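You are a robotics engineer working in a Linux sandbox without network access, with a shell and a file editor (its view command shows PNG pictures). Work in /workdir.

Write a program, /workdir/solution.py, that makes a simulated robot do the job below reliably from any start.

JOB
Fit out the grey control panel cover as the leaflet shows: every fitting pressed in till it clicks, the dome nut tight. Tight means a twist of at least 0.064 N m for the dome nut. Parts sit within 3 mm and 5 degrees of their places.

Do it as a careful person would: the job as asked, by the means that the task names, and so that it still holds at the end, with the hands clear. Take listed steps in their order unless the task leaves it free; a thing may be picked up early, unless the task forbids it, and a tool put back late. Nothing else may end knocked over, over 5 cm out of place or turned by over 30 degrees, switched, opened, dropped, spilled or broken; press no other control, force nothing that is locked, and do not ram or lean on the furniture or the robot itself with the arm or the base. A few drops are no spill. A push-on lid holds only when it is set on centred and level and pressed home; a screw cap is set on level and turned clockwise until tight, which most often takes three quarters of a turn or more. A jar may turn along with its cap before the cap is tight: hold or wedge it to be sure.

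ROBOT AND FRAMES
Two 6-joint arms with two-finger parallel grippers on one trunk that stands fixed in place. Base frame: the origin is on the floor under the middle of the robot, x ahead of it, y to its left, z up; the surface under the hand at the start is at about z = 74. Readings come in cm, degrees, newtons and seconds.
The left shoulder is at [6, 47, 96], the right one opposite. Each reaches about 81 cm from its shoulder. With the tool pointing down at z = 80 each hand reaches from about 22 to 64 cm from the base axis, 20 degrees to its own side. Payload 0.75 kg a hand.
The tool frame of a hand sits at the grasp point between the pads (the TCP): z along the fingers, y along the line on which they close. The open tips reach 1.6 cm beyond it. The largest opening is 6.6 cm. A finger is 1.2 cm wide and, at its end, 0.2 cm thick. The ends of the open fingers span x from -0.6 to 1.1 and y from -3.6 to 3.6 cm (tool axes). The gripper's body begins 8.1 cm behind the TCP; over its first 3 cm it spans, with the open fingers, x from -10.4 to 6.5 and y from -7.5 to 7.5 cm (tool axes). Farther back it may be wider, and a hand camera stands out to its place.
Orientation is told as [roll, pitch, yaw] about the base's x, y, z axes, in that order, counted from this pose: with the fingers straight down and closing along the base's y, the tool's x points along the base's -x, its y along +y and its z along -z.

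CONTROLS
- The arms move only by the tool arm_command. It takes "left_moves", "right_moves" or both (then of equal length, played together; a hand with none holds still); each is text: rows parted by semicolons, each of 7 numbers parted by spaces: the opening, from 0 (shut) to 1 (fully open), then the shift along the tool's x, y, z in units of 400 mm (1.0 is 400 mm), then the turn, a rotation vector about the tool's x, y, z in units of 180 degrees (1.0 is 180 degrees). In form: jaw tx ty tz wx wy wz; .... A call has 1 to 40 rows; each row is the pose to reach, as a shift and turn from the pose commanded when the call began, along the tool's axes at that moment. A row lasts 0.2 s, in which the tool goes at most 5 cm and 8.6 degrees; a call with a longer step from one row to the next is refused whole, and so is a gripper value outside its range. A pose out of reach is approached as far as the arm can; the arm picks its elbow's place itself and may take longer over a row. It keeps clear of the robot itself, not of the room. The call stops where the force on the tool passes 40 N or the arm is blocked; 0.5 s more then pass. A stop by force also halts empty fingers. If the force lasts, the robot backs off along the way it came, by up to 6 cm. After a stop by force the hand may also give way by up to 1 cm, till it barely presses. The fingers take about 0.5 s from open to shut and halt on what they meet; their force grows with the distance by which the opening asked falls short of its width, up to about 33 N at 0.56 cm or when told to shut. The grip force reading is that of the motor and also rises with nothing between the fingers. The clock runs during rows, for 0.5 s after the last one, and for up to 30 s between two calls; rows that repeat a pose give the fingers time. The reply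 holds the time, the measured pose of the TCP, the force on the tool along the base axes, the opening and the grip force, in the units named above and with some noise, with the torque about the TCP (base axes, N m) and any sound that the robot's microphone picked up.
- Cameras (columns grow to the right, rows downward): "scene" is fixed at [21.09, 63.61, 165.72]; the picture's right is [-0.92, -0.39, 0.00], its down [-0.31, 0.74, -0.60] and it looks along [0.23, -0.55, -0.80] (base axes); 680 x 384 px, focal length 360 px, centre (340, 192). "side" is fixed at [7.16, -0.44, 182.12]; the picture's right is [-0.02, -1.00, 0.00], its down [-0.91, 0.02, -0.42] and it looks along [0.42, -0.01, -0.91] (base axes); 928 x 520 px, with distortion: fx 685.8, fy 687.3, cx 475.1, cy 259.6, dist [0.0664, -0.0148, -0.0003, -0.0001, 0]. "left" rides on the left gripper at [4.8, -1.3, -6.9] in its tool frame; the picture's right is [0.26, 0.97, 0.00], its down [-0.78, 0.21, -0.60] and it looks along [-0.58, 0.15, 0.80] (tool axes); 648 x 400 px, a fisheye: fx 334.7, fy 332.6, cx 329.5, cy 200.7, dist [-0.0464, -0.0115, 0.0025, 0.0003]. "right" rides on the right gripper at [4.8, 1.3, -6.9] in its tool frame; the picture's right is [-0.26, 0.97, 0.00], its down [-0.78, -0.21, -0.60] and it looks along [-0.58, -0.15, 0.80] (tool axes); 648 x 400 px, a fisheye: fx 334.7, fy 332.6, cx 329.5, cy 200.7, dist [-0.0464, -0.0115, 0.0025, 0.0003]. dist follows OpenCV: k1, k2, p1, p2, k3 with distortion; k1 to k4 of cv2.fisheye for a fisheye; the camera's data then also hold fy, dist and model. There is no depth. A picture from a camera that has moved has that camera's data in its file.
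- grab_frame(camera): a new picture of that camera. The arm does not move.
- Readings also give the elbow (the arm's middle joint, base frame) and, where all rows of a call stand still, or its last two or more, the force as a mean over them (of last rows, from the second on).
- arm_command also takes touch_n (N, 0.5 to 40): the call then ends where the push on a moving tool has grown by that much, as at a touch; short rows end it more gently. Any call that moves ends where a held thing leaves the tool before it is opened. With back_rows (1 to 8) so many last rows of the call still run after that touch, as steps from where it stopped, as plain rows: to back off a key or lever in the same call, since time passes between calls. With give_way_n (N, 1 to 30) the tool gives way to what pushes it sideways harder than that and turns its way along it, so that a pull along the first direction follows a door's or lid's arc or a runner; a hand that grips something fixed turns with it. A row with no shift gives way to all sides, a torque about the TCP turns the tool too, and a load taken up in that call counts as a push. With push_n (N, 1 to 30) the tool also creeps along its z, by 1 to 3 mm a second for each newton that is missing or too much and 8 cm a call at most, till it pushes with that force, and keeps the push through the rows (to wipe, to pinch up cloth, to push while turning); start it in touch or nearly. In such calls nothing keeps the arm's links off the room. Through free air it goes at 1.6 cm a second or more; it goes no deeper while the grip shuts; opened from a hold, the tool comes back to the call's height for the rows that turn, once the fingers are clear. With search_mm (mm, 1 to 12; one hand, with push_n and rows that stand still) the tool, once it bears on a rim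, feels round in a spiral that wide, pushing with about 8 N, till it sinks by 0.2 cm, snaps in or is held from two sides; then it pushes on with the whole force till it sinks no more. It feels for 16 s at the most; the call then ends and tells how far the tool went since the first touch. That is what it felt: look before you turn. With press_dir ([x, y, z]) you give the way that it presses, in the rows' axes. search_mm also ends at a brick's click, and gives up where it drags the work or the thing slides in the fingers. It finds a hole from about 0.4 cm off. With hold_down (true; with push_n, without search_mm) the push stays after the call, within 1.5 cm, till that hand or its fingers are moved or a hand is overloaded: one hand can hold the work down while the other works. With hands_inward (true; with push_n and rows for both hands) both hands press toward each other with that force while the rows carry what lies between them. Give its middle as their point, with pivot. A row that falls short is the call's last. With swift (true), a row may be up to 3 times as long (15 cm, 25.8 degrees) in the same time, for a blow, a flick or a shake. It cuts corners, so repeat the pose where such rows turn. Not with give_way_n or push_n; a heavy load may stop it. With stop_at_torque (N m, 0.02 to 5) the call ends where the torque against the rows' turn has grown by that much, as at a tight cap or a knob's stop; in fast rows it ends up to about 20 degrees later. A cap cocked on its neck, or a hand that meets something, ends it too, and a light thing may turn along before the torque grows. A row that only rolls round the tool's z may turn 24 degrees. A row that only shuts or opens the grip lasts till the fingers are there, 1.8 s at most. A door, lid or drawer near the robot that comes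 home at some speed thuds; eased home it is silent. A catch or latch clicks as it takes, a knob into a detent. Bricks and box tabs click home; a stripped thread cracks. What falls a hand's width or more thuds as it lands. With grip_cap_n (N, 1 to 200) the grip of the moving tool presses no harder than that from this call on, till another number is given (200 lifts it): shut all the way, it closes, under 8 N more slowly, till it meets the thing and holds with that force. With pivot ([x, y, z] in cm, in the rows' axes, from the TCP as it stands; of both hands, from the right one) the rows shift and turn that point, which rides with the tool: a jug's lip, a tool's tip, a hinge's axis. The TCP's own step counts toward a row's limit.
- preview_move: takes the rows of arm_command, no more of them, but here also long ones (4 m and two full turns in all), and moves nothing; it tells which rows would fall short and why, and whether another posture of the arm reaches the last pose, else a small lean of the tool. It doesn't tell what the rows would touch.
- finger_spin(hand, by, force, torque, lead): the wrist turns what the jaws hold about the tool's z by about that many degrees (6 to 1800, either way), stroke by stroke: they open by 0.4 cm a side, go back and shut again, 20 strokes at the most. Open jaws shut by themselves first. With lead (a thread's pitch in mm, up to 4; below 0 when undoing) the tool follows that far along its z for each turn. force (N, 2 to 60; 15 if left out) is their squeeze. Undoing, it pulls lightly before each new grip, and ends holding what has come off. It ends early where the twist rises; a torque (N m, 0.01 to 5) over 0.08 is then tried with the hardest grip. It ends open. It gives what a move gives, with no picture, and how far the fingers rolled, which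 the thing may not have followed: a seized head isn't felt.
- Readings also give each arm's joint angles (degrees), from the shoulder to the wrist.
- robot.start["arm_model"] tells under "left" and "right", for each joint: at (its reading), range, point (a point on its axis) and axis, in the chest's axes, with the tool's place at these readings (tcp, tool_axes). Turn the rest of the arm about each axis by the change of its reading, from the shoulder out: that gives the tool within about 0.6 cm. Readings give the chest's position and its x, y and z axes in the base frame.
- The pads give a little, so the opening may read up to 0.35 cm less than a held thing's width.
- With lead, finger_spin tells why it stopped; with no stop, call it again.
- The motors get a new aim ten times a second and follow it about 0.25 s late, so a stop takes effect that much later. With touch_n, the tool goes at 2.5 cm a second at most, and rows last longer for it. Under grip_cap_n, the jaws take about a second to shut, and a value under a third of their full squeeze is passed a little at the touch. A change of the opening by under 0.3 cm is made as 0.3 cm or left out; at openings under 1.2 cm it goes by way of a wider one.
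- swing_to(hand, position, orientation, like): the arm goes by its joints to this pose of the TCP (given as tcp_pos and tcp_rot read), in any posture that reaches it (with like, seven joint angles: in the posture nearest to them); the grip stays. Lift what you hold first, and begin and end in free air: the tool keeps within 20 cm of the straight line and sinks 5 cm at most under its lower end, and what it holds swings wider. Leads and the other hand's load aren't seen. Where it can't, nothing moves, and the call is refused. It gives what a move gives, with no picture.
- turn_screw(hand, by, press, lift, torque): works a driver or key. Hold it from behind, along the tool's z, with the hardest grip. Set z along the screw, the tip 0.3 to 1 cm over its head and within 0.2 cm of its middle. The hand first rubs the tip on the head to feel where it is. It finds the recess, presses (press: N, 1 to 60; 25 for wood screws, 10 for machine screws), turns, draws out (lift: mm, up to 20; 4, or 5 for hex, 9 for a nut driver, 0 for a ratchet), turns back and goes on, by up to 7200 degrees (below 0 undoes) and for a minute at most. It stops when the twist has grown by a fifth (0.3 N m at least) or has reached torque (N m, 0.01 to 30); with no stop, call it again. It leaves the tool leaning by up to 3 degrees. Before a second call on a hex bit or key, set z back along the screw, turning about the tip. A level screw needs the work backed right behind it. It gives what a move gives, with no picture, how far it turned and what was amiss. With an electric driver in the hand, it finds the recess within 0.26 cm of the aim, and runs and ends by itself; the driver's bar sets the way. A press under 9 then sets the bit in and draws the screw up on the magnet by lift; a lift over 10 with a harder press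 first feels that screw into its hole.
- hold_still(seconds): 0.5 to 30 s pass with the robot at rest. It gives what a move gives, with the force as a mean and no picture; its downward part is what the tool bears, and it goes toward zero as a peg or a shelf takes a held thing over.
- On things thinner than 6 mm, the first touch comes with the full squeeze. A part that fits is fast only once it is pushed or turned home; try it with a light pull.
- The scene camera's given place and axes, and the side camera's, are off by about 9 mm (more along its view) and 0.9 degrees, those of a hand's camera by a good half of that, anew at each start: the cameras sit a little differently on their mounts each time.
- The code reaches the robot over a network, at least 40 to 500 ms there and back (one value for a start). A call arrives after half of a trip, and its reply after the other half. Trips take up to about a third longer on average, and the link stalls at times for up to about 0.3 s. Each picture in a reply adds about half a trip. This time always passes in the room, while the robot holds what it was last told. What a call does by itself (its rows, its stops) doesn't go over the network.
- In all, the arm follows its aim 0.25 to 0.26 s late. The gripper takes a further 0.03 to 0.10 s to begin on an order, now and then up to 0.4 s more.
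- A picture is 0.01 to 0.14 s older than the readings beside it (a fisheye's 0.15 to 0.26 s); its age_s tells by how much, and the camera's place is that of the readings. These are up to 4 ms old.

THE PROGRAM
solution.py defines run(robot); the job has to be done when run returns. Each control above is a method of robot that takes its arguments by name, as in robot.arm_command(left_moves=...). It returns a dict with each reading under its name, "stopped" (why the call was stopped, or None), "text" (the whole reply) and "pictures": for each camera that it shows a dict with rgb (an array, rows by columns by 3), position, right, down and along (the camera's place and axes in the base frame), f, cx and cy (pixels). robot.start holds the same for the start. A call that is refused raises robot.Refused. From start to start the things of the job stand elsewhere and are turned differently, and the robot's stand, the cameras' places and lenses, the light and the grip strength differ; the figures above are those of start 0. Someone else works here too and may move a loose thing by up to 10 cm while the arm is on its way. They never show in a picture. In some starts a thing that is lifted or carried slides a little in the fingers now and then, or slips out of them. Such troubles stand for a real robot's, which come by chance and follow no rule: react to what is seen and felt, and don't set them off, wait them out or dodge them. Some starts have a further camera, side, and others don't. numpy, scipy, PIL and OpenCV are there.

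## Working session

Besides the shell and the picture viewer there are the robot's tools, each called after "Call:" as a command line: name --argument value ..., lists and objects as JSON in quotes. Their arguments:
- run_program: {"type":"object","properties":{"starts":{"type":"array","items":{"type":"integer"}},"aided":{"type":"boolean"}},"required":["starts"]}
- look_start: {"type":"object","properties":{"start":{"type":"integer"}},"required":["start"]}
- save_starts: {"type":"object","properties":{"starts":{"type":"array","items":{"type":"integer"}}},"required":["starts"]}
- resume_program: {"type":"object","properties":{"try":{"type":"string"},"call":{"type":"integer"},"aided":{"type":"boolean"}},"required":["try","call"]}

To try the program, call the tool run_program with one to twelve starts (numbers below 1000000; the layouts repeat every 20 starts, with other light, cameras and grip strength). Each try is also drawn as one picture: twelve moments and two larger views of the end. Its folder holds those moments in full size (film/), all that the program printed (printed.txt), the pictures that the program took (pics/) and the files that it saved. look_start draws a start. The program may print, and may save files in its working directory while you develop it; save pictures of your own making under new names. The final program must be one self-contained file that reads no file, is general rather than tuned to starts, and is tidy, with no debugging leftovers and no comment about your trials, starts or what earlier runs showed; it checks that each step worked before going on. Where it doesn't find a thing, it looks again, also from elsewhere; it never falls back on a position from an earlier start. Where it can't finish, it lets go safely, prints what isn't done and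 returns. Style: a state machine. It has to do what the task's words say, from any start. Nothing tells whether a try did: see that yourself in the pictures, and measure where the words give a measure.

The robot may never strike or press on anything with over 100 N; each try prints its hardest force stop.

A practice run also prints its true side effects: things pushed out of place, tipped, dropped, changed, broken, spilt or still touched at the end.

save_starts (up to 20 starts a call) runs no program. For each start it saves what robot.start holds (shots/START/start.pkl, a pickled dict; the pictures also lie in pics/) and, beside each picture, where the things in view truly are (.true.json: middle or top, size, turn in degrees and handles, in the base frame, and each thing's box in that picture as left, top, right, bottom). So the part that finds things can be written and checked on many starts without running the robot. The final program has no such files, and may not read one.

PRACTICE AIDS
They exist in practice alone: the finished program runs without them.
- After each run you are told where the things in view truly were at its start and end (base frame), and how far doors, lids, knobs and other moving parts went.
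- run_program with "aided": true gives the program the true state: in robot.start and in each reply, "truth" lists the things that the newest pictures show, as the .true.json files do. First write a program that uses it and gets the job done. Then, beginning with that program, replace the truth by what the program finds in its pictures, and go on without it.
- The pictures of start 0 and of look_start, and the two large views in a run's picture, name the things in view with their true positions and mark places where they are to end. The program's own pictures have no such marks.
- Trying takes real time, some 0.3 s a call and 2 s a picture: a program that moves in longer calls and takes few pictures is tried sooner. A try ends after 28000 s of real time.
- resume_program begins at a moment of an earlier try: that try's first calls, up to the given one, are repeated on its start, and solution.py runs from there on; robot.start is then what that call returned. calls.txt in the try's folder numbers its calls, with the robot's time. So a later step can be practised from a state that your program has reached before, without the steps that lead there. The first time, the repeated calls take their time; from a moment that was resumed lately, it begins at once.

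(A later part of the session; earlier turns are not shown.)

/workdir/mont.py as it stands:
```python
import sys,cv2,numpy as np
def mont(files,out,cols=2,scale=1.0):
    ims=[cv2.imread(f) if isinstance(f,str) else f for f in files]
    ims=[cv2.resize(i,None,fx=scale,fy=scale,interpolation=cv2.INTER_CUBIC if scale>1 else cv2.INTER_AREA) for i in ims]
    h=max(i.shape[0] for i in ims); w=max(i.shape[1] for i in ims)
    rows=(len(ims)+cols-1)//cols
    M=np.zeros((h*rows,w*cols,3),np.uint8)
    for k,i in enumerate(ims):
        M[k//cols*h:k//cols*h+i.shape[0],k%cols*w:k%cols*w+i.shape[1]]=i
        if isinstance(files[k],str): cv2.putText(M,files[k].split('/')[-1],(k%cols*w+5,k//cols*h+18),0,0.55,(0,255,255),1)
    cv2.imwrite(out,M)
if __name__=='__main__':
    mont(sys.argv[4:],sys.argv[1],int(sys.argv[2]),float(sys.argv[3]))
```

```bash
cd /workdir; cat lg.sh; cat drv.py; cat rec.py; cat rp.py; cat lib.py | head -60
```

```text
#!/bin/bash
# compact log: lg.sh run [from-call]
sed -e 's/np.float64//g; s/arm_command//; s/grab_frame.*/pic/; s/  */ /g; s/\([0-9]\.[0-9][0-9]\)[0-9]\{4,\}/\1/g; s/\[ /[/g; s/ w=[0-9]*//' runs/$1/dev.txt | grep -v -e 'stops so far' -e '>> stopped' | awk -v from=${2:-0} -v to=${3:-99999} '/^#/{n=substr($1,2)+0} n>=from && n<=to' | cut -c1-${W:-200}
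# development driver: runs the state machine with logging
import lib
from rec import *
def drive(robot,setup=None,resume=None,hook=None):
    R=Rec(robot); lib.note=R.say; lib.sketch=R.show
    try:
        if resume:
            job,name=R.load(resume); state=getattr(job,name)
            for a in job.bench.arms.values(): a.read(robot.start)
        else: job=Job(R); state=job.survey
        if setup: state=setup(job,R) or state
        while state:
            name=state.__name__
            R.say('== '+name); R.keep((job,name),'_'+name)
            if hook: state=hook(job,R,state) or state
            if name in ('give_up','seek'): R.grab_frame(camera='side' if 'side' in robot.start['pictures'] else 'scene')
            state=state()
            if name=='give_up':
                job.part.done=True; job.part.carrier='lost'; state=job.choose
    except Exception: R.say(traceback.format_exc()); print('crashed')
    R.close()
def start_no(): return int(os.getcwd().split('start')[-1])
# development recorder
from lib import *
import os, traceback
class Rec:
    def __init__(s,robot,base=0):
        s._r=robot; s.start=robot.start; s.Refused=robot.Refused; s.n=base; s.f=open('dev.txt','a',buffering=1); s.t=robot.start['time_s']; s.w0=time.time(); s.hist=[]
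    def say(s,*a): print('   ',*a,file=s.f)
    def __getattr__(s,name):
        if name.startswith('_'): raise AttributeError(name)
        def call(**kw):
            rep=getattr(s._r,name)(**kw); s.n+=1
            s.t=rep.get('time_s',s.t)
            opts={k:v for k,v in kw.items() if not k.endswith('_moves')}
            line='#%d t=%.1f w=%.0f %s %s'%(s.n,s.t,time.time()-s.w0,name,opts or '')
            hs=[k[:-6] for k in kw if k.endswith('_moves')]+([kw['hand']] if 'hand' in kw else [])
            for h in hs:
                line+=' %s rows %d p%s F%s w%.2f g%.0f'%(h[0],kw.get(h+'_moves','').count(';')+1,rep[h+'_tcp_pos'],rep.get(h+'_mean force',rep[h+'_ft_force']),rep[h+'_gripper_width'],rep[h+'_grasp_force'])
            if rep.get('stopped'): line+=' STOP '+str(rep['stopped'])
            if name!='grab_frame':
                for l in rep['text'].split('\n'):
                    if l.strip() and not l.startswith(('left_','right_','time_s','chest','left joints','right joints')): line+='\n      >> '+l[:300]
            print(line,file=s.f)
            s.hist.append((s.n,name,kw,{k:v for k,v in rep.items() if k!='pictures'}))
            return rep
        return call
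    def show(s,view,tag): 
        os.makedirs('ov',exist_ok=True)
        if hasattr(view.drawing,'pixels'): cv2.imwrite('ov/%03d_%s.jpg'%(s.n,tag),overlay(view.drawing,1.5),[1,88])
    def keep(s,obj,tag=''):
        os.makedirs('st',exist_ok=True)
        class P(pickle.Pickler):
            def persistent_id(self,o): return 'robot' if o is s else None
        with open('st/%03d%s.pkl'%(s.n,tag),'wb') as f: P(f).dump(obj)
    def load(s,path):
        class U(pickle.Unpickler):
            def persistent_load(self,i): return s
        s.n=int(os.path.basename(path)[:-4].split('_')[0])
        return U(open(path,'rb')).load()
    def close(s): pickle.dump(s.hist,open('hist.pkl','wb'))
# replay helpers
from lib import *
import functools
class U(pickle.Unpickler):
    def persistent_load(self,i): return None
@functools.lru_cache(None)
def hist(run): return {n:(name,kw,rep) for n,name,kw,rep in pickle.load(open('runs/%s/hist.pkl'%run,'rb'))}
@functools.lru_cache(None)
def picmap(run):
    files=[f for f in sorted(glob.glob('runs/%s/pics/*.png'%run),key=lambda f:int(os.path.basename(f).split('_')[0])) if not os.path.basename(f).startswith('000')]
    calls=[n for n,(name,kw,rep) in hist(run).items() if name=='grab_frame']
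    assert len(files)==len(calls),(len(files),len(calls))
    return dict(zip(calls,files))
def picdata(run,n):
    f=picmap(run)[n]; d=json.load(open(f[:-4]+'.json')); d['rgb']=cv2.imread(f)[:,:,::-1].copy(); return d
class Fake:
    def __init__(s,run,n): s.run,s.n=run,n
    def grab_frame(s,camera): return {'pictures':{camera:picdata(s.run,s.n)}}
def states(run,name): return sorted((int(os.path.basename(f).split('_')[0]),f) for f in glob.glob('runs/%s/st/*_%s.pkl'%(run,name)))
def load(f):
    job=U(open(f,'rb')).load()[0]
    for p in job.bench.parts:
        fresh=Fitting(p.step,p.kind,'left',(0,0),p.seat[:2,3]); p.looks,p.whole,p.size=fresh.looks,fresh.whole,fresh.size
    return job
def crop(im,x,y,w=80,h=60,s=6):
    x=int(np.clip(x,w//2,im.shape[1]-w//2)); y=int(np.clip(y,h//2,im.shape[0]-h//2))
    return cv2.resize(im[y-h//2:y+h//2,x-w//2:x+w//2],None,fx=s,fy=s,interpolation=cv2.INTER_CUBIC)
def grid(ims,cols,out='v/a.png'):
    ims=list(ims)+[np.zeros_like(ims[0])]*(-len(ims)%cols)
    cv2.imwrite(out,np.vstack([np.hstack(ims[i:i+cols]) for i in range(0,len(ims),cols)]))
import lib
lib.note=lambda *a:None; lib.sketch=lambda *a:None
def view_at(run,job,n):
    h=hist(run); side=h[n][1]['camera']; arm=job.bench.arms[side]
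    arm.read(h[n-1][2]); arm.send=lambda *a,**k:None
    return View(Fake(run,n),arm)
def sights(run):
    """(job, picture number) for the first picture of each approach"""
    h=hist(run)
    for n,f in states(run,'approach'):
        m=next((k for k in range(n+1,n+8) if k in h and h[k][0]=='grab_frame'),None)
        if m: yield load(f),m
import os; os.environ["OMP_NUM_THREADS"]="1"
import itertools, math, numpy as np, cv2, glob, pickle, json, time, sys
from collections import namedtuple
from scipy.spatial.transform import Rotation
np.set_printoptions(precision=2,suppress=True,linewidth=200)
for _f in sorted(glob.glob('/workdir/src/[a-z]_*.py')): exec(compile(open(_f).read(),_f,'exec'))
from mont import mont
def overlay(dr,scale=1.5):
    im=cv2.resize(dr.picture.data['rgb'][:,:,::-1],None,fx=scale,fy=scale,interpolation=cv2.INTER_CUBIC).copy()
    m=getattr(dr,'matched',np.ones(len(dr.pixels),bool))
    for p,ok in zip(dr.pixels,m): cv2.circle(im,tuple(np.round(((p+.5)*scale-.5)*8).astype(int)),8,(0,255,0) if ok else (0,0,255),-1,cv2.LINE_AA,3)
    return im
cv2.setNumThreads(1)
import types
View.drawing=types.SimpleNamespace(score=-1)
```

```bash
cd /workdir; ls runs | tail -12; awk '/^#462 /,/^#479 /' runs/032_start132/dev.txt | cut -c1-260 | head -70
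```

```text
029_start118
030_start121
030_start126
030_start132
031_start140
031_start143
031_start144
031_start158
032_start104
032_start121
032_start126
032_start132
#462 t=896.7 w=830 arm_command  r rows 4 p[39.6, -24.8, 78.1] F[-0.8, -0.8, 4.0] w3.86 g0
#463 t=897.7 w=831 arm_command  r rows 2 p[39.83, -24.81, 78.42] F[3.5, 2.8, -7.5] w3.86 g0
#464 t=898.7 w=832 arm_command  r rows 2 p[39.82, -24.72, 78.34] F[-6.4, -1.5, 4.8] w3.86 g0
    down [0.06 0.19 0.09]
    == grasp
#465 t=900.0 w=834 arm_command {'grip_cap_n': 200} r rows 2 p[39.85, -24.76, 78.33] F[-7.15, -3.0, 2.94] w2.27 g33
    opening 2.27 for 2.4
    slip [-0.18 -0.05  0.01  0.14 -0.19  0.17]
    == carry
#466 t=902.0 w=835 arm_command  r rows 22 p[40.14, -24.58, 81.4] F[-0.3, -0.5, -0.8] w0.00 g26 STOP stopped in row 5 (right hand): the held thing left the tool; the commanded pose is now the measured one
      >> stopped in row 5 (right hand): the held thing left the tool; the commanded pose is now the measured one
    RESULT DROP key [ 39.9  -23.44  79.26] row 19
    == seek
#467 t=902.0 w=837 grab_frame {'camera': 'side'}
    RESULT seek key hand [ 39.9  -23.44  79.26]
#468 t=904.6 w=838 arm_command  r rows 40 p[27.51, -41.65, 78.54] F[6.7, -1.4, -4.7] w6.56 g0
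      >> right hand out of reach, approached as far as the arm can: row 9 (row 9: the arm would meet the robot's body; short by 0.8 cm and 1.0 degrees)
#469 t=906.3 w=839 arm_command  r rows 5 p[28.0, -40.54, 76.95] F[-4.68, -0.02, 3.41] w6.56 g0
#470 t=907.1 w=840 arm_command  r rows 1 p[28.02, -40.54, 76.95] F[-4.44, -0.31, 4.81] w6.56 g0
#471 t=907.1 w=841 grab_frame {'camera': 'right'}
#472 t=919.4 w=858 arm_command  r rows 40 p[28.13, -40.49, 76.98] F[-0.3, -0.4, 1.3] w6.56 g0
      >> right hand out of reach, approached as far as the arm can: row 1 (row 1: the arm would meet the robot's body; short by 1.1 cm and 6.0 degrees)
#473 t=920.8 w=858 arm_command  r rows 4 p[28.36, -40.51, 75.91] F[-10.66, -6.81, 21.43] w6.59 g1
#474 t=921.7 w=859 arm_command  r rows 1 p[28.36, -40.51, 75.91] F[-11.41, -8.21, 25.79] w6.59 g1
#475 t=921.7 w=860 grab_frame {'camera': 'right'}
#476 t=934.2 w=881 arm_command  r rows 40 p[28.22, -40.64, 75.82] F[3.3, -2.9, -3.5] w6.56 g0
      >> right hand out of reach, approached as far as the arm can: row 1 (row 1: the arm would meet the robot's body; short by 1.0 cm and 4.0 degrees)
#477 t=935.4 w=882 arm_command  r rows 4 p[28.22, -40.57, 75.87] F[-17.5, -12.02, 50.11] w6.59 g1 STOP stopped in row 4 (right hand): the force on the tool passed its limit at 58 N (the readings are from after the stop); the commanded pose is now the measured 
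      >> stops so far: 1, the hardest at 58 N
      >> stopped in row 4 (right hand): the force on the tool passed its limit at 58 N (the readings are from after the stop); the commanded pose is now the measured one
#478 t=936.3 w=882 arm_command  r rows 1 p[28.21, -40.57, 75.88] F[-0.84, 0.17, 3.61] w6.59 g0
      >> stops so far: 1, the hardest at 58 N
#479 t=936.3 w=884 grab_frame {'camera': 'right'}
```

```bash
cd /workdir; cp -r src bak/src_032; grep -l "out of reach" runs/0[12]*/dev.txt runs/03[01]*/dev.txt 2>/dev/null; grep -c "out of reach" runs/032*/dev.txt; grep -h "left the tool" runs/0*/dev.txt | grep '^#' | cut -c1-150; grep -l "left the tool" runs/0*/calls.txt runs/0*/dev.txt; time python3 t26.py
```

```text
runs/016_start7/dev.txt
runs/017_start10/dev.txt
runs/028_start118/dev.txt
runs/032_start104/dev.txt:0
runs/032_start121/dev.txt:2
runs/032_start126/dev.txt:0
runs/032_start132/dev.txt:3
#383 t=772.6 w=78 arm_command  l rows 3 p[54.3, 20.02, 83.24] F[-12.14, 0.4, -0.66] w0.00 g20 STOP stopped in row 3 (left hand): the held thing left t
#372 t=768.8 w=62 arm_command  l rows 6 p[48.15, 13.99, 82.35] F[1.1, -0.2, 1.3] w2.42 g26 STOP stopped in row 6 (left hand): the held thing left the 
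#343 t=719.2 w=664 arm_command  l rows 30 p[58.15, 46.52, 87.44] F[-5.4, -0.2, -0.8] w0.00 g26 STOP stopped in row 10 (left hand): the held thing left
#430 t=839.4 w=701 arm_command  l rows 40 p[42.9, 10.62, 102.9] F[6.8, -7.2, 3.5] w0.00 g25 STOP stopped in row 40 (left hand): the held thing left th
#179 t=396.9 w=371 arm_command  r rows 23 p[39.01, -28.34, 84.06] F[-0.2, 0.8, -0.8] w0.00 g26 STOP stopped in row 7 (right hand): the held thing left
#877 t=1821.4 w=1632 arm_command  l rows 3 p[48.52, 12.73, 85.95] F[1.9, -2.2, 1.6] w0.78 g0 STOP stopped in row 2 (left hand): the held thing left th
#1016 t=2160.7 w=1891 arm_command  l rows 40 p[60.65, 31.83, 86.89] F[3.4, -0.6, 0.4] w0.00 g26 STOP stopped in row 10 (left hand): the held thing lef
#466 t=902.0 w=835 arm_command  r rows 22 p[40.14, -24.58, 81.4] F[-0.3, -0.5, -0.8] w0.00 g26 STOP stopped in row 5 (right hand): the held thing left
#571 t=1184.8 w=1150 arm_command  l rows 32 p[30.98, -5.96, 81.66] F[0.2, -1.5, 0.8] w0.00 g26 STOP stopped in row 6 (left hand): the held thing left 
runs/018_start3/dev.txt
runs/021_start3/dev.txt
runs/028_start111/dev.txt
runs/028_start118/dev.txt
runs/032_start121/dev.txt
runs/032_start132/dev.txt
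0 rivet T92 old 92 | 86:1.72 117:1.24 58:1.07 30:1.02 29:0.81 3s
1 rivet T0 old 0 | 1:1.86 179:1.73 149:1.42 29:1.35 29:1.33 3s
2 rivet T180 old 0 | 1:1.73 180:1.72 31:1.39 149:1.32 29:1.29 3s
3 rivet T180 old 180 | 180:1.82 120:1.50 62:1.47 151:1.35 30:1.33 3s
4 grommet T180 old 0 | 22:1.63 179:1.61 153:1.58 148:1.56 126:1.55 3s
7 green lamp T96 old 92 | 94:1.77 117:1.49 31:1.44 5:1.41 62:1.31 3s
8 yellow lamp T0 old 0 | 0:1.80 29:1.76 176:1.75 30:1.66 31:1.57 2s
9 key T90 old 74 | 90:1.44 87:1.27 116:1.04 142:0.86 122:0.83 16s
10 key T0 old 0 | 1:1.81 11:1.69 7:1.67 13:1.47 18:1.42 18s
11 gland T30 old 0 | 33:1.26 30:1.23 30:1.22 48:1.22 54:1.19 9s
14 stop button TNone old 79 | 75:1.72 74:1.69 107:1.29 107:1.26 123:1.26 3s
15 stop button TNone old 79 | 75:1.69 72:1.64 78:1.62 107:1.32 126:1.29 3s
17 nut TNone old 0 | 1:1.79 24:1.47 22:1.42 18:1.37 22:1.23 3s
18 rivet TNone old 6 | 29:1.47 28:1.41 149:1.39 1:1.24 33:1.15 2s
19 rivet T92 old 92 | 90:1.69 118:1.42 60:1.23 179:1.20 32:1.09 2s
20 rivet T46 old 0 | 52:1.80 151:1.73 1:1.54 152:1.52 31:1.49 2s
21 rivet T92 old 92 | 91:1.87 149:1.51 151:1.50 30:1.33 120:1.29 2s
22 rivet T62 old 0 | 60:1.67 2:1.62 177:1.57 150:1.52 31:1.46 2s
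23 rivet T92 old 92 | 93:1.78 116:1.47 62:1.32 178:1.22 30:1.19 3s
25 grommet T0 old 0 | 0:1.89 147:1.64 156:1.64 148:1.63 19:1.63 3s
27 grommet T33 old 0 | 30:1.88 30:1.83 151:1.58 152:1.57 153:1.55 3s
28 yellow lamp T96 old 92 | 90:1.35 4:1.33 117:1.27 30:1.26 61:1.22 2s
29 red lamp T0 old 6 | 1:1.91 28:1.91 176:1.84 153:1.73 30:1.67 2s
30 key T0 old 0 | 4:1.93 1:1.91 3:1.91 9:1.61 20:1.34 14s
31 key T35 old 0 | 36:1.91 41:1.88 154:1.35 173:1.33 27:1.27 14s
32 gland T31 old 0 | 26:1.27 28:1.05 4:1.02 148:0.94 55:0.93 9s
33 gland T33 old 0 | 52:1.01 22:1.01 171:0.97 149:0.97 150:0.88 11s
34 gland T34 old 0 | 95:0.96 92:0.80 58:0.78 35:0.76 124:0.76 11s
35 gland T90 old 88 | 90:0.92 92:0.90 118:0.89 119:0.84 62:0.79 9s
39 stop button TNone old 92 | 76:1.35 73:1.19 91:1.04 93:0.99 103:0.91 3s
41 nut TNone old 6 | 2:1.65 25:1.31 25:1.27 20:1.26 147:1.15 3s
42 rivet T0 old 0 | 1:1.59 179:1.46 27:1.24 30:1.04 123:0.95 3s
43 rivet T0 old 0 | 1:1.86 177:1.77 29:1.49 28:1.45 29:1.45 3s
44 rivet T0 old 0 | 1:1.85 179:1.75 30:1.51 31:1.50 149:1.48 2s
45 rivet T180 old 0 | 1:1.61 179:1.47 29:1.44 29:1.42 59:1.25 2s
46 rivet T180 old 0 | 0:1.80 179:1.72 150:1.43 27:1.37 32:1.36 2s
47 rivet T180 old 180 | 179:1.82 2:1.71 31:1.37 149:1.30 150:1.23 2s
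49 grommet T0 old 2 | 1:1.93 119:1.72 28:1.59 31:1.58 59:1.51 3s
51 grommet T28 old 4 | 27:1.93 27:1.93 153:1.47 157:1.41 124:1.34 3s
52 green lamp T96 old 79 | 93:1.47 111:1.26 26:1.17 1:1.15 28:1.15 3s
53 red lamp T96 old 92 | 93:1.89 116:1.60 86:1.54 145:1.50 30:1.46 2s
54 yellow lamp T96 old 83 | 96:1.62 64:1.39 5:1.32 27:1.24 30:1.19 3s
55 key T0 old 0 | 1:1.84 3:1.80 5:1.71 9:1.57 14:1.48 17s
56 key T0 old 0 | 1:1.93 21:1.55 16:1.50 20:1.44 160:1.38 15s
58 gland T0 old 0 | 1:1.59 29:1.29 52:1.25 21:1.18 49:1.15 7s
59 nut TNone old 0 | 2:1.54 18:1.41 33:1.08 19:1.04 125:0.98 3s
60 stop button TNone old 1 | 177:1.70 2:1.68 30:1.68 150:1.62 44:1.62 2s
62 rivet T92 old 92 | 92:1.87 89:1.82 124:1.63 116:1.48 29:0.93 2s
63 rivet T0 old 0 | 0:1.89 180:1.69 29:1.26 56:1.23 153:1.20 2s
64 rivet T0 old 0 | 1:1.87 58:1.43 150:1.36 149:1.25 26:1.14 2s
65 rivet T92 old 92 | 91:1.71 29:1.49 178:1.37 59:1.22 59:1.21 3s
67 grommet T35 old 0 | 31:1.85 31:1.85 48:1.81 156:1.67 174:1.63 3s
69 grommet T0 old 0 | 0:1.93 146:1.73 153:1.66 179:1.62 26:1.61 3s
70 yellow lamp T0 old 0 | 27:1.54 2:1.50 120:1.45 30:1.43 28:1.36 2s
71 red lamp T96 old 92 | 64:1.16 87:1.07 31:0.79 120:0.72 31:0.72 2s
72 key T0 old 2 | 1:1.94 2:1.94 17:1.38 28:1.29 23:1.21 15s
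73 key T118 old 74 | 26:0.60 91:0.56 92:0.54 120:0.48 122:0.47 16s
74 key T118 old 74 | 114:1.42 115:1.11 114:1.01 93:0.94 98:0.93 16s
75 key T135 old 74 | 24:1.47 31:1.22 47:1.13 123:0.96 116:0.86 15s
76 gland T18 old 0 | 21:1.49 19:1.35 0:1.32 50:1.24 52:1.10 9s
78 nut TNone old 177 | 23:1.32 176:1.29 3:1.23 158:1.21 61:1.19 3s
79 stop button TNone old 75 | 75:1.59 106:1.51 109:1.47 54:1.05 53:0.96 2s
real	2m52.319s
user	5m30.859s
sys	0m8.032s
```

```bash
cd /workdir; cat dr.py; python3 dr.py 032 | cut -c1-210
```

```text
import sys,glob,re
for f in sorted(glob.glob('runs/%s_*/dev.txt'%sys.argv[1])):
    print('#####',f.split('/')[1]); cur=[]; n='0'
    def flush():
        if cur and (len(sys.argv)>2 or any(('GIVE' in c or 'STOP' in c) for c in cur) or sum('seek' in c for c in cur)>1): print(' ; '.join(cur)[:900])
        elif cur: print(cur[0].split('[')[0],'ok',[c for c in cur if c.startswith('stray')][-1:] )
    for l in open(f):
        m=re.match(r'#(\d+)',l)
        if m:
            n=m[1]
            if 'STOP' in l and 'torque' not in l.split('STOP')[1]: cur.append('STOP#'+n)
        if 'RESULT' in l:
            t=re.sub(r'\s+',' ',l.split('RESULT')[1].strip()); t=re.sub(r'(\.\d)\d',r'\1',t)
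            if t.startswith('DROP'): flush(); cur=[]; t='#%s %s'%(n,t[5:].split(' row')[0])
            if t.startswith('seek'): t='seek#%s %s'%(n,t.split('[')[0].split()[-1])
            if t.startswith('stray'): t=t.split('moved')[0]+'dz'+t.split()[-1].strip(']') if t.split()[-1]!=']' else t.split('moved')[0]+'dz'+t.split()[-2]
            if t.startswith('truth'): m=re.search(r'\[\((.*?)\)',t); t='T(%s)'%(m[1] if m else '')
            cur.append(t.replace("['snap']",''))
    flush()
##### 032_start104
#20 rivet  ok ['stray [59.0 26.2 75.1] tilt 92 dz0.3']
#74 rivet  ok ['stray [34.3 31.9 77.4] tilt 0 dz-0.0']
#108 rivet [ 50.2 -18.0 86.2] ; seek#109 hand ; stray [ 41.1 -22.9 76.4] tilt 0 dz-1.0 ; T(1.1, [41.2, -22.6, 77.3], 180) ; rivet False 1 [] ; STOP#146 ; pushed rivet False ; inspect 0.4 [-0.4 0.0 -1.1 0.2 0.3 
#161 rivet [ 41.7 -27.6 85.7 ] ; seek#162 hand ; stray [ 60.0 -10.4 80.1] tilt 180 dz-0.0 ; T(45.0, [25.9, -39.2, 74.7], 71) ; GIVE UP rivet table 6.6
#191 grille [58.3 -7.4 84.9] ; seek#192 hand ; T(13.3, [61.5, -16.8, 76.1], 150) ; GIVE UP grille None 6.5
#217 grommet [53.2 -9.0 84.8] ; seek#218 hand ; stray [ 52.9 -18.4 73.8] tilt 0 dz-1.0 ; T(1.1, [52.9, -18.0, 74.9], 180) ; grommet False 1 [] ; pushed grommet False ; inspect 0.5 [ 0.0 -0.0 -0.0 0.1 -0.0 -0. ]
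#415 grille [51.3 32.6 85.2] ; seek#416 hand ; stray [51.1 34.5 77.7] tilt 13 dz-0.2 ; T(0.8, [50.9, 35.0, 77.2], 0) ; seek#435 table ; stray [51.5 35.8 77.2] tilt 0 dz0.0 ; T(0.6, [51.2, 36.3, 77.2], 0) ; gril
#469 grommet [53.1 22.1 85.7] ; seek#470 hand ; T(16.1, [50.5, 34.8, 76.1], 132) ; GIVE UP grommet None 6.6
#519 green lamp  ok ['stray [40.3 34.3 77.2] tilt 92 dz0.0']
#609 yellow lamp  ok ['stray [45.5 28.0 77.3] tilt 0 dz-0.0']
#645 red lamp [32.8 2.7 77.6] ; seek#646 hand ; T(15.8, [18.2, 8.3, 75.0], 96) ; GIVE UP red lamp None 6.6
#674 key [48.6 -9.4 85.2] ; seek#675 hand ; stray [ 51.7 -18.8 75.7] tilt 74 dz0.6 ; T(0.5, [51.8, -18.3, 75.6], 90) ; GIVE UP key table 6.5
#695 key  ok ['stray [39.1 29.7 77.4] tilt 0 dz-0.0']
#727 gland  ok ['stray [36.3 35.9 76.4] tilt 0 dz-0.9']
#847 bezel  ok ['stray [50.1 41.8 77.1] tilt 0 dz-0.0']
#890 collar  ok ['stray [ 50.1 -37.8 76.1] tilt 0 dz-0.1']
#925 stop button [49.0 -6.7 85.0] ; seek#926 hand ; stray [ 47.5 -17.7 76.7] tilt 180 dz0.9 ; T() ; seek#939 table ; stray [ 48.4 -17.5 75.4] tilt 79 dz-0.1 ; T() ; GIVE UP stop button table 6.5
#958 window  ok ['stray [45.9 -7.9 81.1 ] tilt 16 dz0.0']
#999 nut  ok ['stray [42.4 33.4 76.2] tilt 0 dz0.0']
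##### 032_start121
#20 rivet [55.6 22.0 86.6] ; seek#21 hand ; stray [52.7 18.8 78.8] tilt 6 dz-1.4 ; T(10.8, [45.6, 25.9, 74.8], 92) ; GIVE UP rivet table 6.6
#40 rivet [42.1 26.1 85.9] ; seek#41 hand ; stray [44.9 26.2 74.8] tilt 92 dz-0.0 ; T(0.6, [45.6, 25.9, 74.8], 92) ; GIVE UP rivet table 6.5
#62 rivet [ 40.7 -21.8 85.2] ; seek#63 hand ; stray [ 39.3 -21.7 76.5] tilt 0 dz-0.9 ; T(0.8, [39.9, -22.3, 76.7], 46) ; rivet False 2 [] ; pushed rivet False ; inspect 0.1 [-0.1 0.3 -0.1 0.0 -0.5 -0. ] ; seek#
#161 rivet [ 42.1 -22.3 85.8 ] ; seek#162 hand ; stray [ 38.2 -28.5 76.6] tilt 0 dz-0.8 ; T(0.7, [38.9, -28.3, 76.8], 62) ; STOP#179 ; seek#180 hand ; stray [ 47.1 -29.6 76.8] tilt 92 dz-0.1 ; T(0.4, [47.3, -30
#199 grille [ 57.1 -25.2 85.2 ] ; seek#200 hand ; stray [ 57.3 -25.8 75.0] tilt 0 dz-2.1 ; T(1.2, [57.3, -26.2, 76.2], 0) ; GIVE UP grille table 6.5
#219 grommet [ 51.2 -25.0 85.6] ; seek#220 hand ; stray [ 49.4 -29.3 76. ] tilt 0 dz-1.1 ; T(0.4, [49.6, -29.7, 76.2], 0) ; GIVE UP grommet table 6.5
#240 grille  ok ['stray [58.4 15.4 80.7] tilt 0 dz0.5']
#282 grommet  ok ['stray [42.1 46.1 76.5] tilt 0 dz-0.5']
#319 green lamp [51.8 1.8 81.7] ; seek#320 hand ; T(9.0, [58.8, 1.2, 76.2], 96) ; GIVE UP green lamp None 6.5
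#351 yellow lamp  ok ['stray [46.0 27.0 75.0] tilt 92 dz-0.0']
#429 red lamp [ 50.2 -23.4 83.3] ; seek#430 hand ; stray [ 50.3 -23.5 75.9] tilt 6 dz-1.0 ; T(0.4, [50.6, -23.7, 76.4], 0) ; GIVE UP red lamp table 6.5
#450 key  ok ['stray [48.8 -7.9 80.5] tilt 0 dz-0.0']
#485 key [39.6 33.7 83.7] ; seek#486 hand ; stray [38.8 33.5 76.4] tilt 0 dz-1.1 ; T(1.1, [39.8, 33.5, 76.9], 35) ; key False 13 [] ; STOP#548 ; pushed key False ; inspect 0.5 [-0.4 -0.0 0.4 0.1 -1.2 -0.0] ; ST
#785 gland [47.3 14.2 82.1] ; seek#786 hand ; stray [47.8 13.7 79.2] tilt 0 dz-1.2 ; T(0.8, [48.2, 13.5, 80.2], 31) ; gland False 1 [] ; STOP#820 ; pushed gland False ; inspect 0.3 [ 0.0 -0.1 0.3 1.7 0.6 -5.7] 
#999 bezel [59.0 11.8 85.2] ; seek#1000 hand ; stray [56.9 29.6 75.1] tilt 0 dz0.1 ; T(0.7, [57.6, 29.5, 75.1], 2) ; STOP#1016 ; seek#1017 hand ; stray [60.9 29.7 75.3 ] tilt 0 dz0.3 ; T(0.7, [61.6, 29.5, 75.1]
#1090 collar  ok ['stray [ 48.4 -35.9 76.9] tilt 0 dz-0.0']
#1124 stop button  ok ['stray [ 50.5 -10.3 80.8] tilt 92 dz-0.0']
#1201 window  ok ['stray [33.8 2.3 75.4] tilt 0 dz0.1']
#1265 nut  ok ['stray [39.7 40.9 76.2] tilt 0 dz0.0']
##### 032_start126
#20 rivet  ok ['stray [53.1 25.1 75.4] tilt 0 dz0.1']
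#55 rivet  ok ['stray [42.3 33.9 77.5] tilt 0 dz0.0']
#89 rivet  ok ['stray [ 42.7 -23.0 76.4] tilt 0 dz-1.0']
#132 rivet [ 45.7 -11.2 85.4] ; seek#133 hand ; stray [ 42.4 -18.2 74.2] tilt 0 dz-1.0 ; T(1.1, [42.5, -17.8, 75.1], 180) ; rivet False 1 [] ; pushed rivet False ; inspect 0.2 [-0.3 -0.3 -0.3 1.1 -0.0 0. ] ; se
#331 grille  ok ['stray [ 59.8 -24.3 77.3] tilt 0 dz0.1']
#376 grommet  ok ['stray [53.4 -9.1 79.4] tilt 1 dz-0.1']
#415 grille  ok ['stray [58.7 35.7 76.4] tilt 0 dz0.2']
#509 grommet  ok ['stray [53.8 17.4 79.6] tilt 4 dz-0.1']
#551 green lamp  ok ['stray [43.7 35.3 76.9] tilt 79 dz-0.3']
#618 red lamp  ok ['stray [ 56.4 -27.1 77.4] tilt 92 dz0.2']
#682 yellow lamp  ok ['stray [57.8 28.5 75.1] tilt 83 dz0.4']
#753 key  ok ['stray [47.6 30.3 77.6] tilt 0 dz0.1']
#788 key  ok ['stray [ 47.4 -23.8 76.3] tilt 1 dz-0.5']
#821 collar  ok ['stray [ 51.4 -36.7 76.4] tilt 1 dz-0.0']
#858 gland  ok ['stray [46.8 35.4 77.5] tilt 0 dz0.1']
#893 bezel [61.7 16.9 85.2] ; seek#894 hand ; T(20.5, [64.1, 35.1, 76.0], 36) ; GIVE UP bezel None 6.5
#920 nut  ok ['stray [49.7 17.9 79.3] tilt 0 dz0.1']
#1013 stop button [ 50.2 -20.7 85.5] ; seek#1014 hand ; stray [ 41.1 -28.5 76.4] tilt 1 dz-0.3 ; T() ; stop button False 1 [] ; pushed stop button False ; inspect 0.1 [ 0.0 0.3 0.8 -1.1 1.3 0. ] ; seek#1073 cov
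#1114 window [46.5 -8.2 85.0] ; seek#1115 hand ; stray [ 52.6 -23.8 77.8] tilt 3 dz-0.5 ; T() ; window False 1 [] ; pushed window False ; inspect 0.3 [ 0.0 -0.0 -1.4 -0.3 1.8 -0.2] ; pushed window False ; inspe
##### 032_start132
#20 rivet  ok ['stray [47.9 29.3 77.1] tilt 92 dz0.0']
#89 rivet  ok ['stray [45.4 21.3 80.3] tilt 0 dz-0.1']
#131 rivet  ok ['stray [ 55.9 -11.0 80.4] tilt 0 dz-0.1']
#176 rivet [ 42.6 -15.3 86.2 ] ; seek#177 hand ; stray [ 55.6 -16.4 74.7] tilt 92 dz-0.0 ; T(0.3, [55.7, -16.7, 74.8], 92) ; GIVE UP rivet table 6.5
#198 grille  ok ['stray [ 51.1 -27.4 76.5] tilt 3 dz-0.0']
#254 grommet  ok ['stray [ 42.9 -29.8 76.5] tilt 0 dz-0.5']
#298 grille  ok ['stray [63.7 29.6 77.5] tilt 0 dz0.3']
#335 grommet [57.2 43.5 85.4] ; seek#336 hand ; stray [57.0 43.9 76.0] tilt 0 dz-1.0 ; T(0.7, [57.7, 43.8, 76.2], 0) ; GIVE UP grommet table 6.5
#356 green lamp [58.5 18.8 85.1] ; seek#357 hand ; T(15.2, [57.9, 31.3, 76.4], 0) ; GIVE UP green lamp None 6.5
#395 yellow lamp  ok ['stray [64.3 30.3 77.1] tilt 0 dz-0.2']
#437 red lamp [33.1 2.9 83.3] ; seek#438 hand ; stray [30.6 9.8 72.6 ] tilt 92 dz-2.4 ; T(2.5, [30.0, 9.5, 75.0], 96) ; GIVE UP red lamp table 6.5 ; STOP#466
#466 key [ 39.9 -23.4 79.2] ; seek#467 hand ; STOP#477 ; stray [ 39.7 -23.4 76.2] tilt 2 dz-0.4 ; T(0.0, [39.7, -23.5, 76.2], 0) ; key True 1 
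#514 key [49.0 12.4 84.8] ; seek#515 hand ; stray [52.5 32.5 78.9] tilt 74 dz1.6 ; T(1.8, [53.1, 32.0, 77.3], 118) ; seek#537 table ; stray [52.4 32.2 77.3 ] tilt 74 dz-0.0 ; T(0.7, [53.1, 32.0, 77.3], 118) ; S
#881 gland [51.6 36.1 85.3] ; seek#882 hand ; stray [51.0 38.9 78.5] tilt 180 dz0.5 ; T(1.5, [51.9, 38.7, 77.0], 18) ; seek#910 table ; T(1.8, [31.0, 0.8, 75.3], 90) ; GIVE UP gland None 6.5
#941 collar  ok ['stray [ 48.3 -24.2 77.0] tilt 0 dz0.0']
#980 bezel [59.1 5.7 84.6] ; seek#981 hand ; T(15.4, [70.9, 8.2, 75.0], 180) ; GIVE UP bezel None 6.5
#1004 nut [48.7 16.5 85.2] ; seek#1005 hand ; stray [50.9 27.0 76.2] tilt 177 dz0.6 ; T() ; GIVE UP nut table 6.5
#1024 stop button  ok ['stray [ 35.8 -31.0 77.8 ] tilt 75 dz-0.0']
#1098 window [ 49.1 -28.6 85.5] ; seek#1099 hand ; stray [ 48.3 -35.7 77.6] tilt 0 dz0.1 ; T() ; window False 1 [] ; STOP#1146 ; pushed window False ; inspect 0.9 [-0.5 0.3 -1.0 -0.0 0.0 0.1] ; window False 1 [
```

```bash
cd /workdir; for d in runs/02[2-9]* runs/030* runs/032*; do [ -f $d/dev.txt ] && grep -h "RESULT" $d/dev.txt | grep -B1 -A1 "RESULT inspect" | sed 's/ *RESULT //; s/  */ /g' | tr '\n' ';' | sed 's/--;/\n/g' | grep -v "^collar False [0-9]* \[\];inspect \(0\.[6-9]\|1\.\)" | sed "s|^|${d#runs/} |" | cut -c1-330; done | grep -v '^\S* *$'
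```

```text
028_start111 pushed window False;inspect 0.92 [-0.02 0.08 0.78 -9.43 0.05 1.32];window False 1 [];
028_start112 pushed window False;inspect 0.90 [ -0.04 -0.14 0.87 -10.95 0.45 0.86];window False 1 [];
028_start113 pushed window False;inspect 0.97 [-0.03 -0.06 0.81 -9.63 -0.03 1.56];window False 1 [];
028_start115 pushed window False;inspect 0.95 [-0.03 0.09 0.76 -9.7 0.26 1.08];window False 1 [];
028_start118 pushed grille False;inspect 0.43 [ 0.07 0.07 -0.12 -0.97 1.74 -1.25];pushed grille False;inspect 0.83 [-0. -0.04 0.56 -0.17 6.58 0.23];seek grille hand [58.32 14.25 79.91];
028_start118 pushed stop button False;inspect 0.34 [-0.1 -0.11 -0.23 0.15 -0.11 0. ];seek stop button cover [47.87 -3.78 80.29];
032_start104 pushed rivet False;inspect 0.40 [-0.4 0.05 -1.11 0.2 0.34 -0. ];GIVE UP rivet cover 6.6;
032_start104 pushed grommet False;inspect 0.53 [ 0.01 -0.05 -0.07 0.12 -0.08 -0. ];pushed grommet False;inspect 0.51 [ 0.23 0.19 0.03 -0.06 0.08 -0. ];grommet False 1 [];pushed grommet False;inspect 0.51 [-0.34 -0.31 -0.12 0.52 -0.51 -0. ];grommet False 1 [];pushed grommet False;inspect 0.51 [-0.19 -0.02 -0.07 0.19 -0.5 -0. ];pu
032_start121 pushed rivet False;inspect 0.12 [-0.14 0.38 -0.14 0.09 -0.52 -0. ];seek rivet cover [60.73 -9.45 79.25];
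032_start121 pushed key False;inspect 0.51 [-0.46 -0.02 0.47 0.1 -1.26 -0.05];key False 1 [];pushed key False;inspect 0.49 [-0.54 0.02 0.42 -0.15 -0.09 -0.1 ];key False 3 [];pushed key False;inspect 0.48 [-0.54 -0. 0.4 -0.05 -0.16 -0.25];key False 3 [];pushed key False;inspect 0.51 [-0.54 -0. 0.43 0.46 -0.41 -0.06];key False 5 [
032_start121 pushed gland False;inspect 0.33 [ 0.09 -0.15 0.35 1.76 0.6 -5.72];pushed gland False;inspect 0.28 [ 0.07 -0.15 0.45 1.68 0.9 -4.46];seek gland cover [47.49 14.15 79.3 ];
032_start121 pushed gland False;inspect 0.25 [ 0.26 -0.17 0.27 0.42 0.68 -0.7 ];seek gland cover [47.44 14.13 79.3 ];
032_start121 pushed window False;inspect 0.87 [ 0.02 -0.05 0.8 -10.84 0.24 0.72];window False 1 [];
032_start126 pushed rivet False;inspect 0.29 [-0.31 -0.39 -0.31 1.11 -0.09 0. ];seek rivet cover [ 45.51 -10.4 79.32];
032_start126 pushed rivet False;inspect 0.64 [-0.26 -0.38 0. 0.57 0.28 0. ];rivet False 1 [];pushed rivet False;inspect 0.48 [-0.45 -0.18 -0.09 -0.01 0.01 0. ];rivet False 1 [];pushed rivet False;inspect 0.25 [ 0.22 0.11 0.36 -0.38 0.68 0. ];seek rivet cover [ 45.44 -10.42 79.31];
032_start126 pushed stop button False;inspect 0.14 [ 0.09 0.36 0.8 -1.12 1.37 0. ];seek stop button cover [48.26 -4.56 80.27];
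032_start126 pushed window False;inspect 0.35 [ 0.04 -0.04 -1.41 -0.38 1.86 -0.23];pushed window False;inspect 0.35 [ 0.05 -0.05 -1.41 -0.46 1.65 -0.32];GIVE UP window cover 6.55;
032_start132 pushed window False;inspect 0.94 [-0.59 0.32 -1.03 -0.09 0.03 0.19];window False 1 [];pushed window False;inspect 0.96 [-0.57 0.57 -1.04 0.07 0.02 0.23];window False 1 [];pushed window False;inspect 0.95 [-0.33 0.39 -1. 0.11 0.02 0.49];window False 1 [];pushed window False;inspect 0.96 [-0.49 0.59 -1.03 -0.02 0.12 -
```

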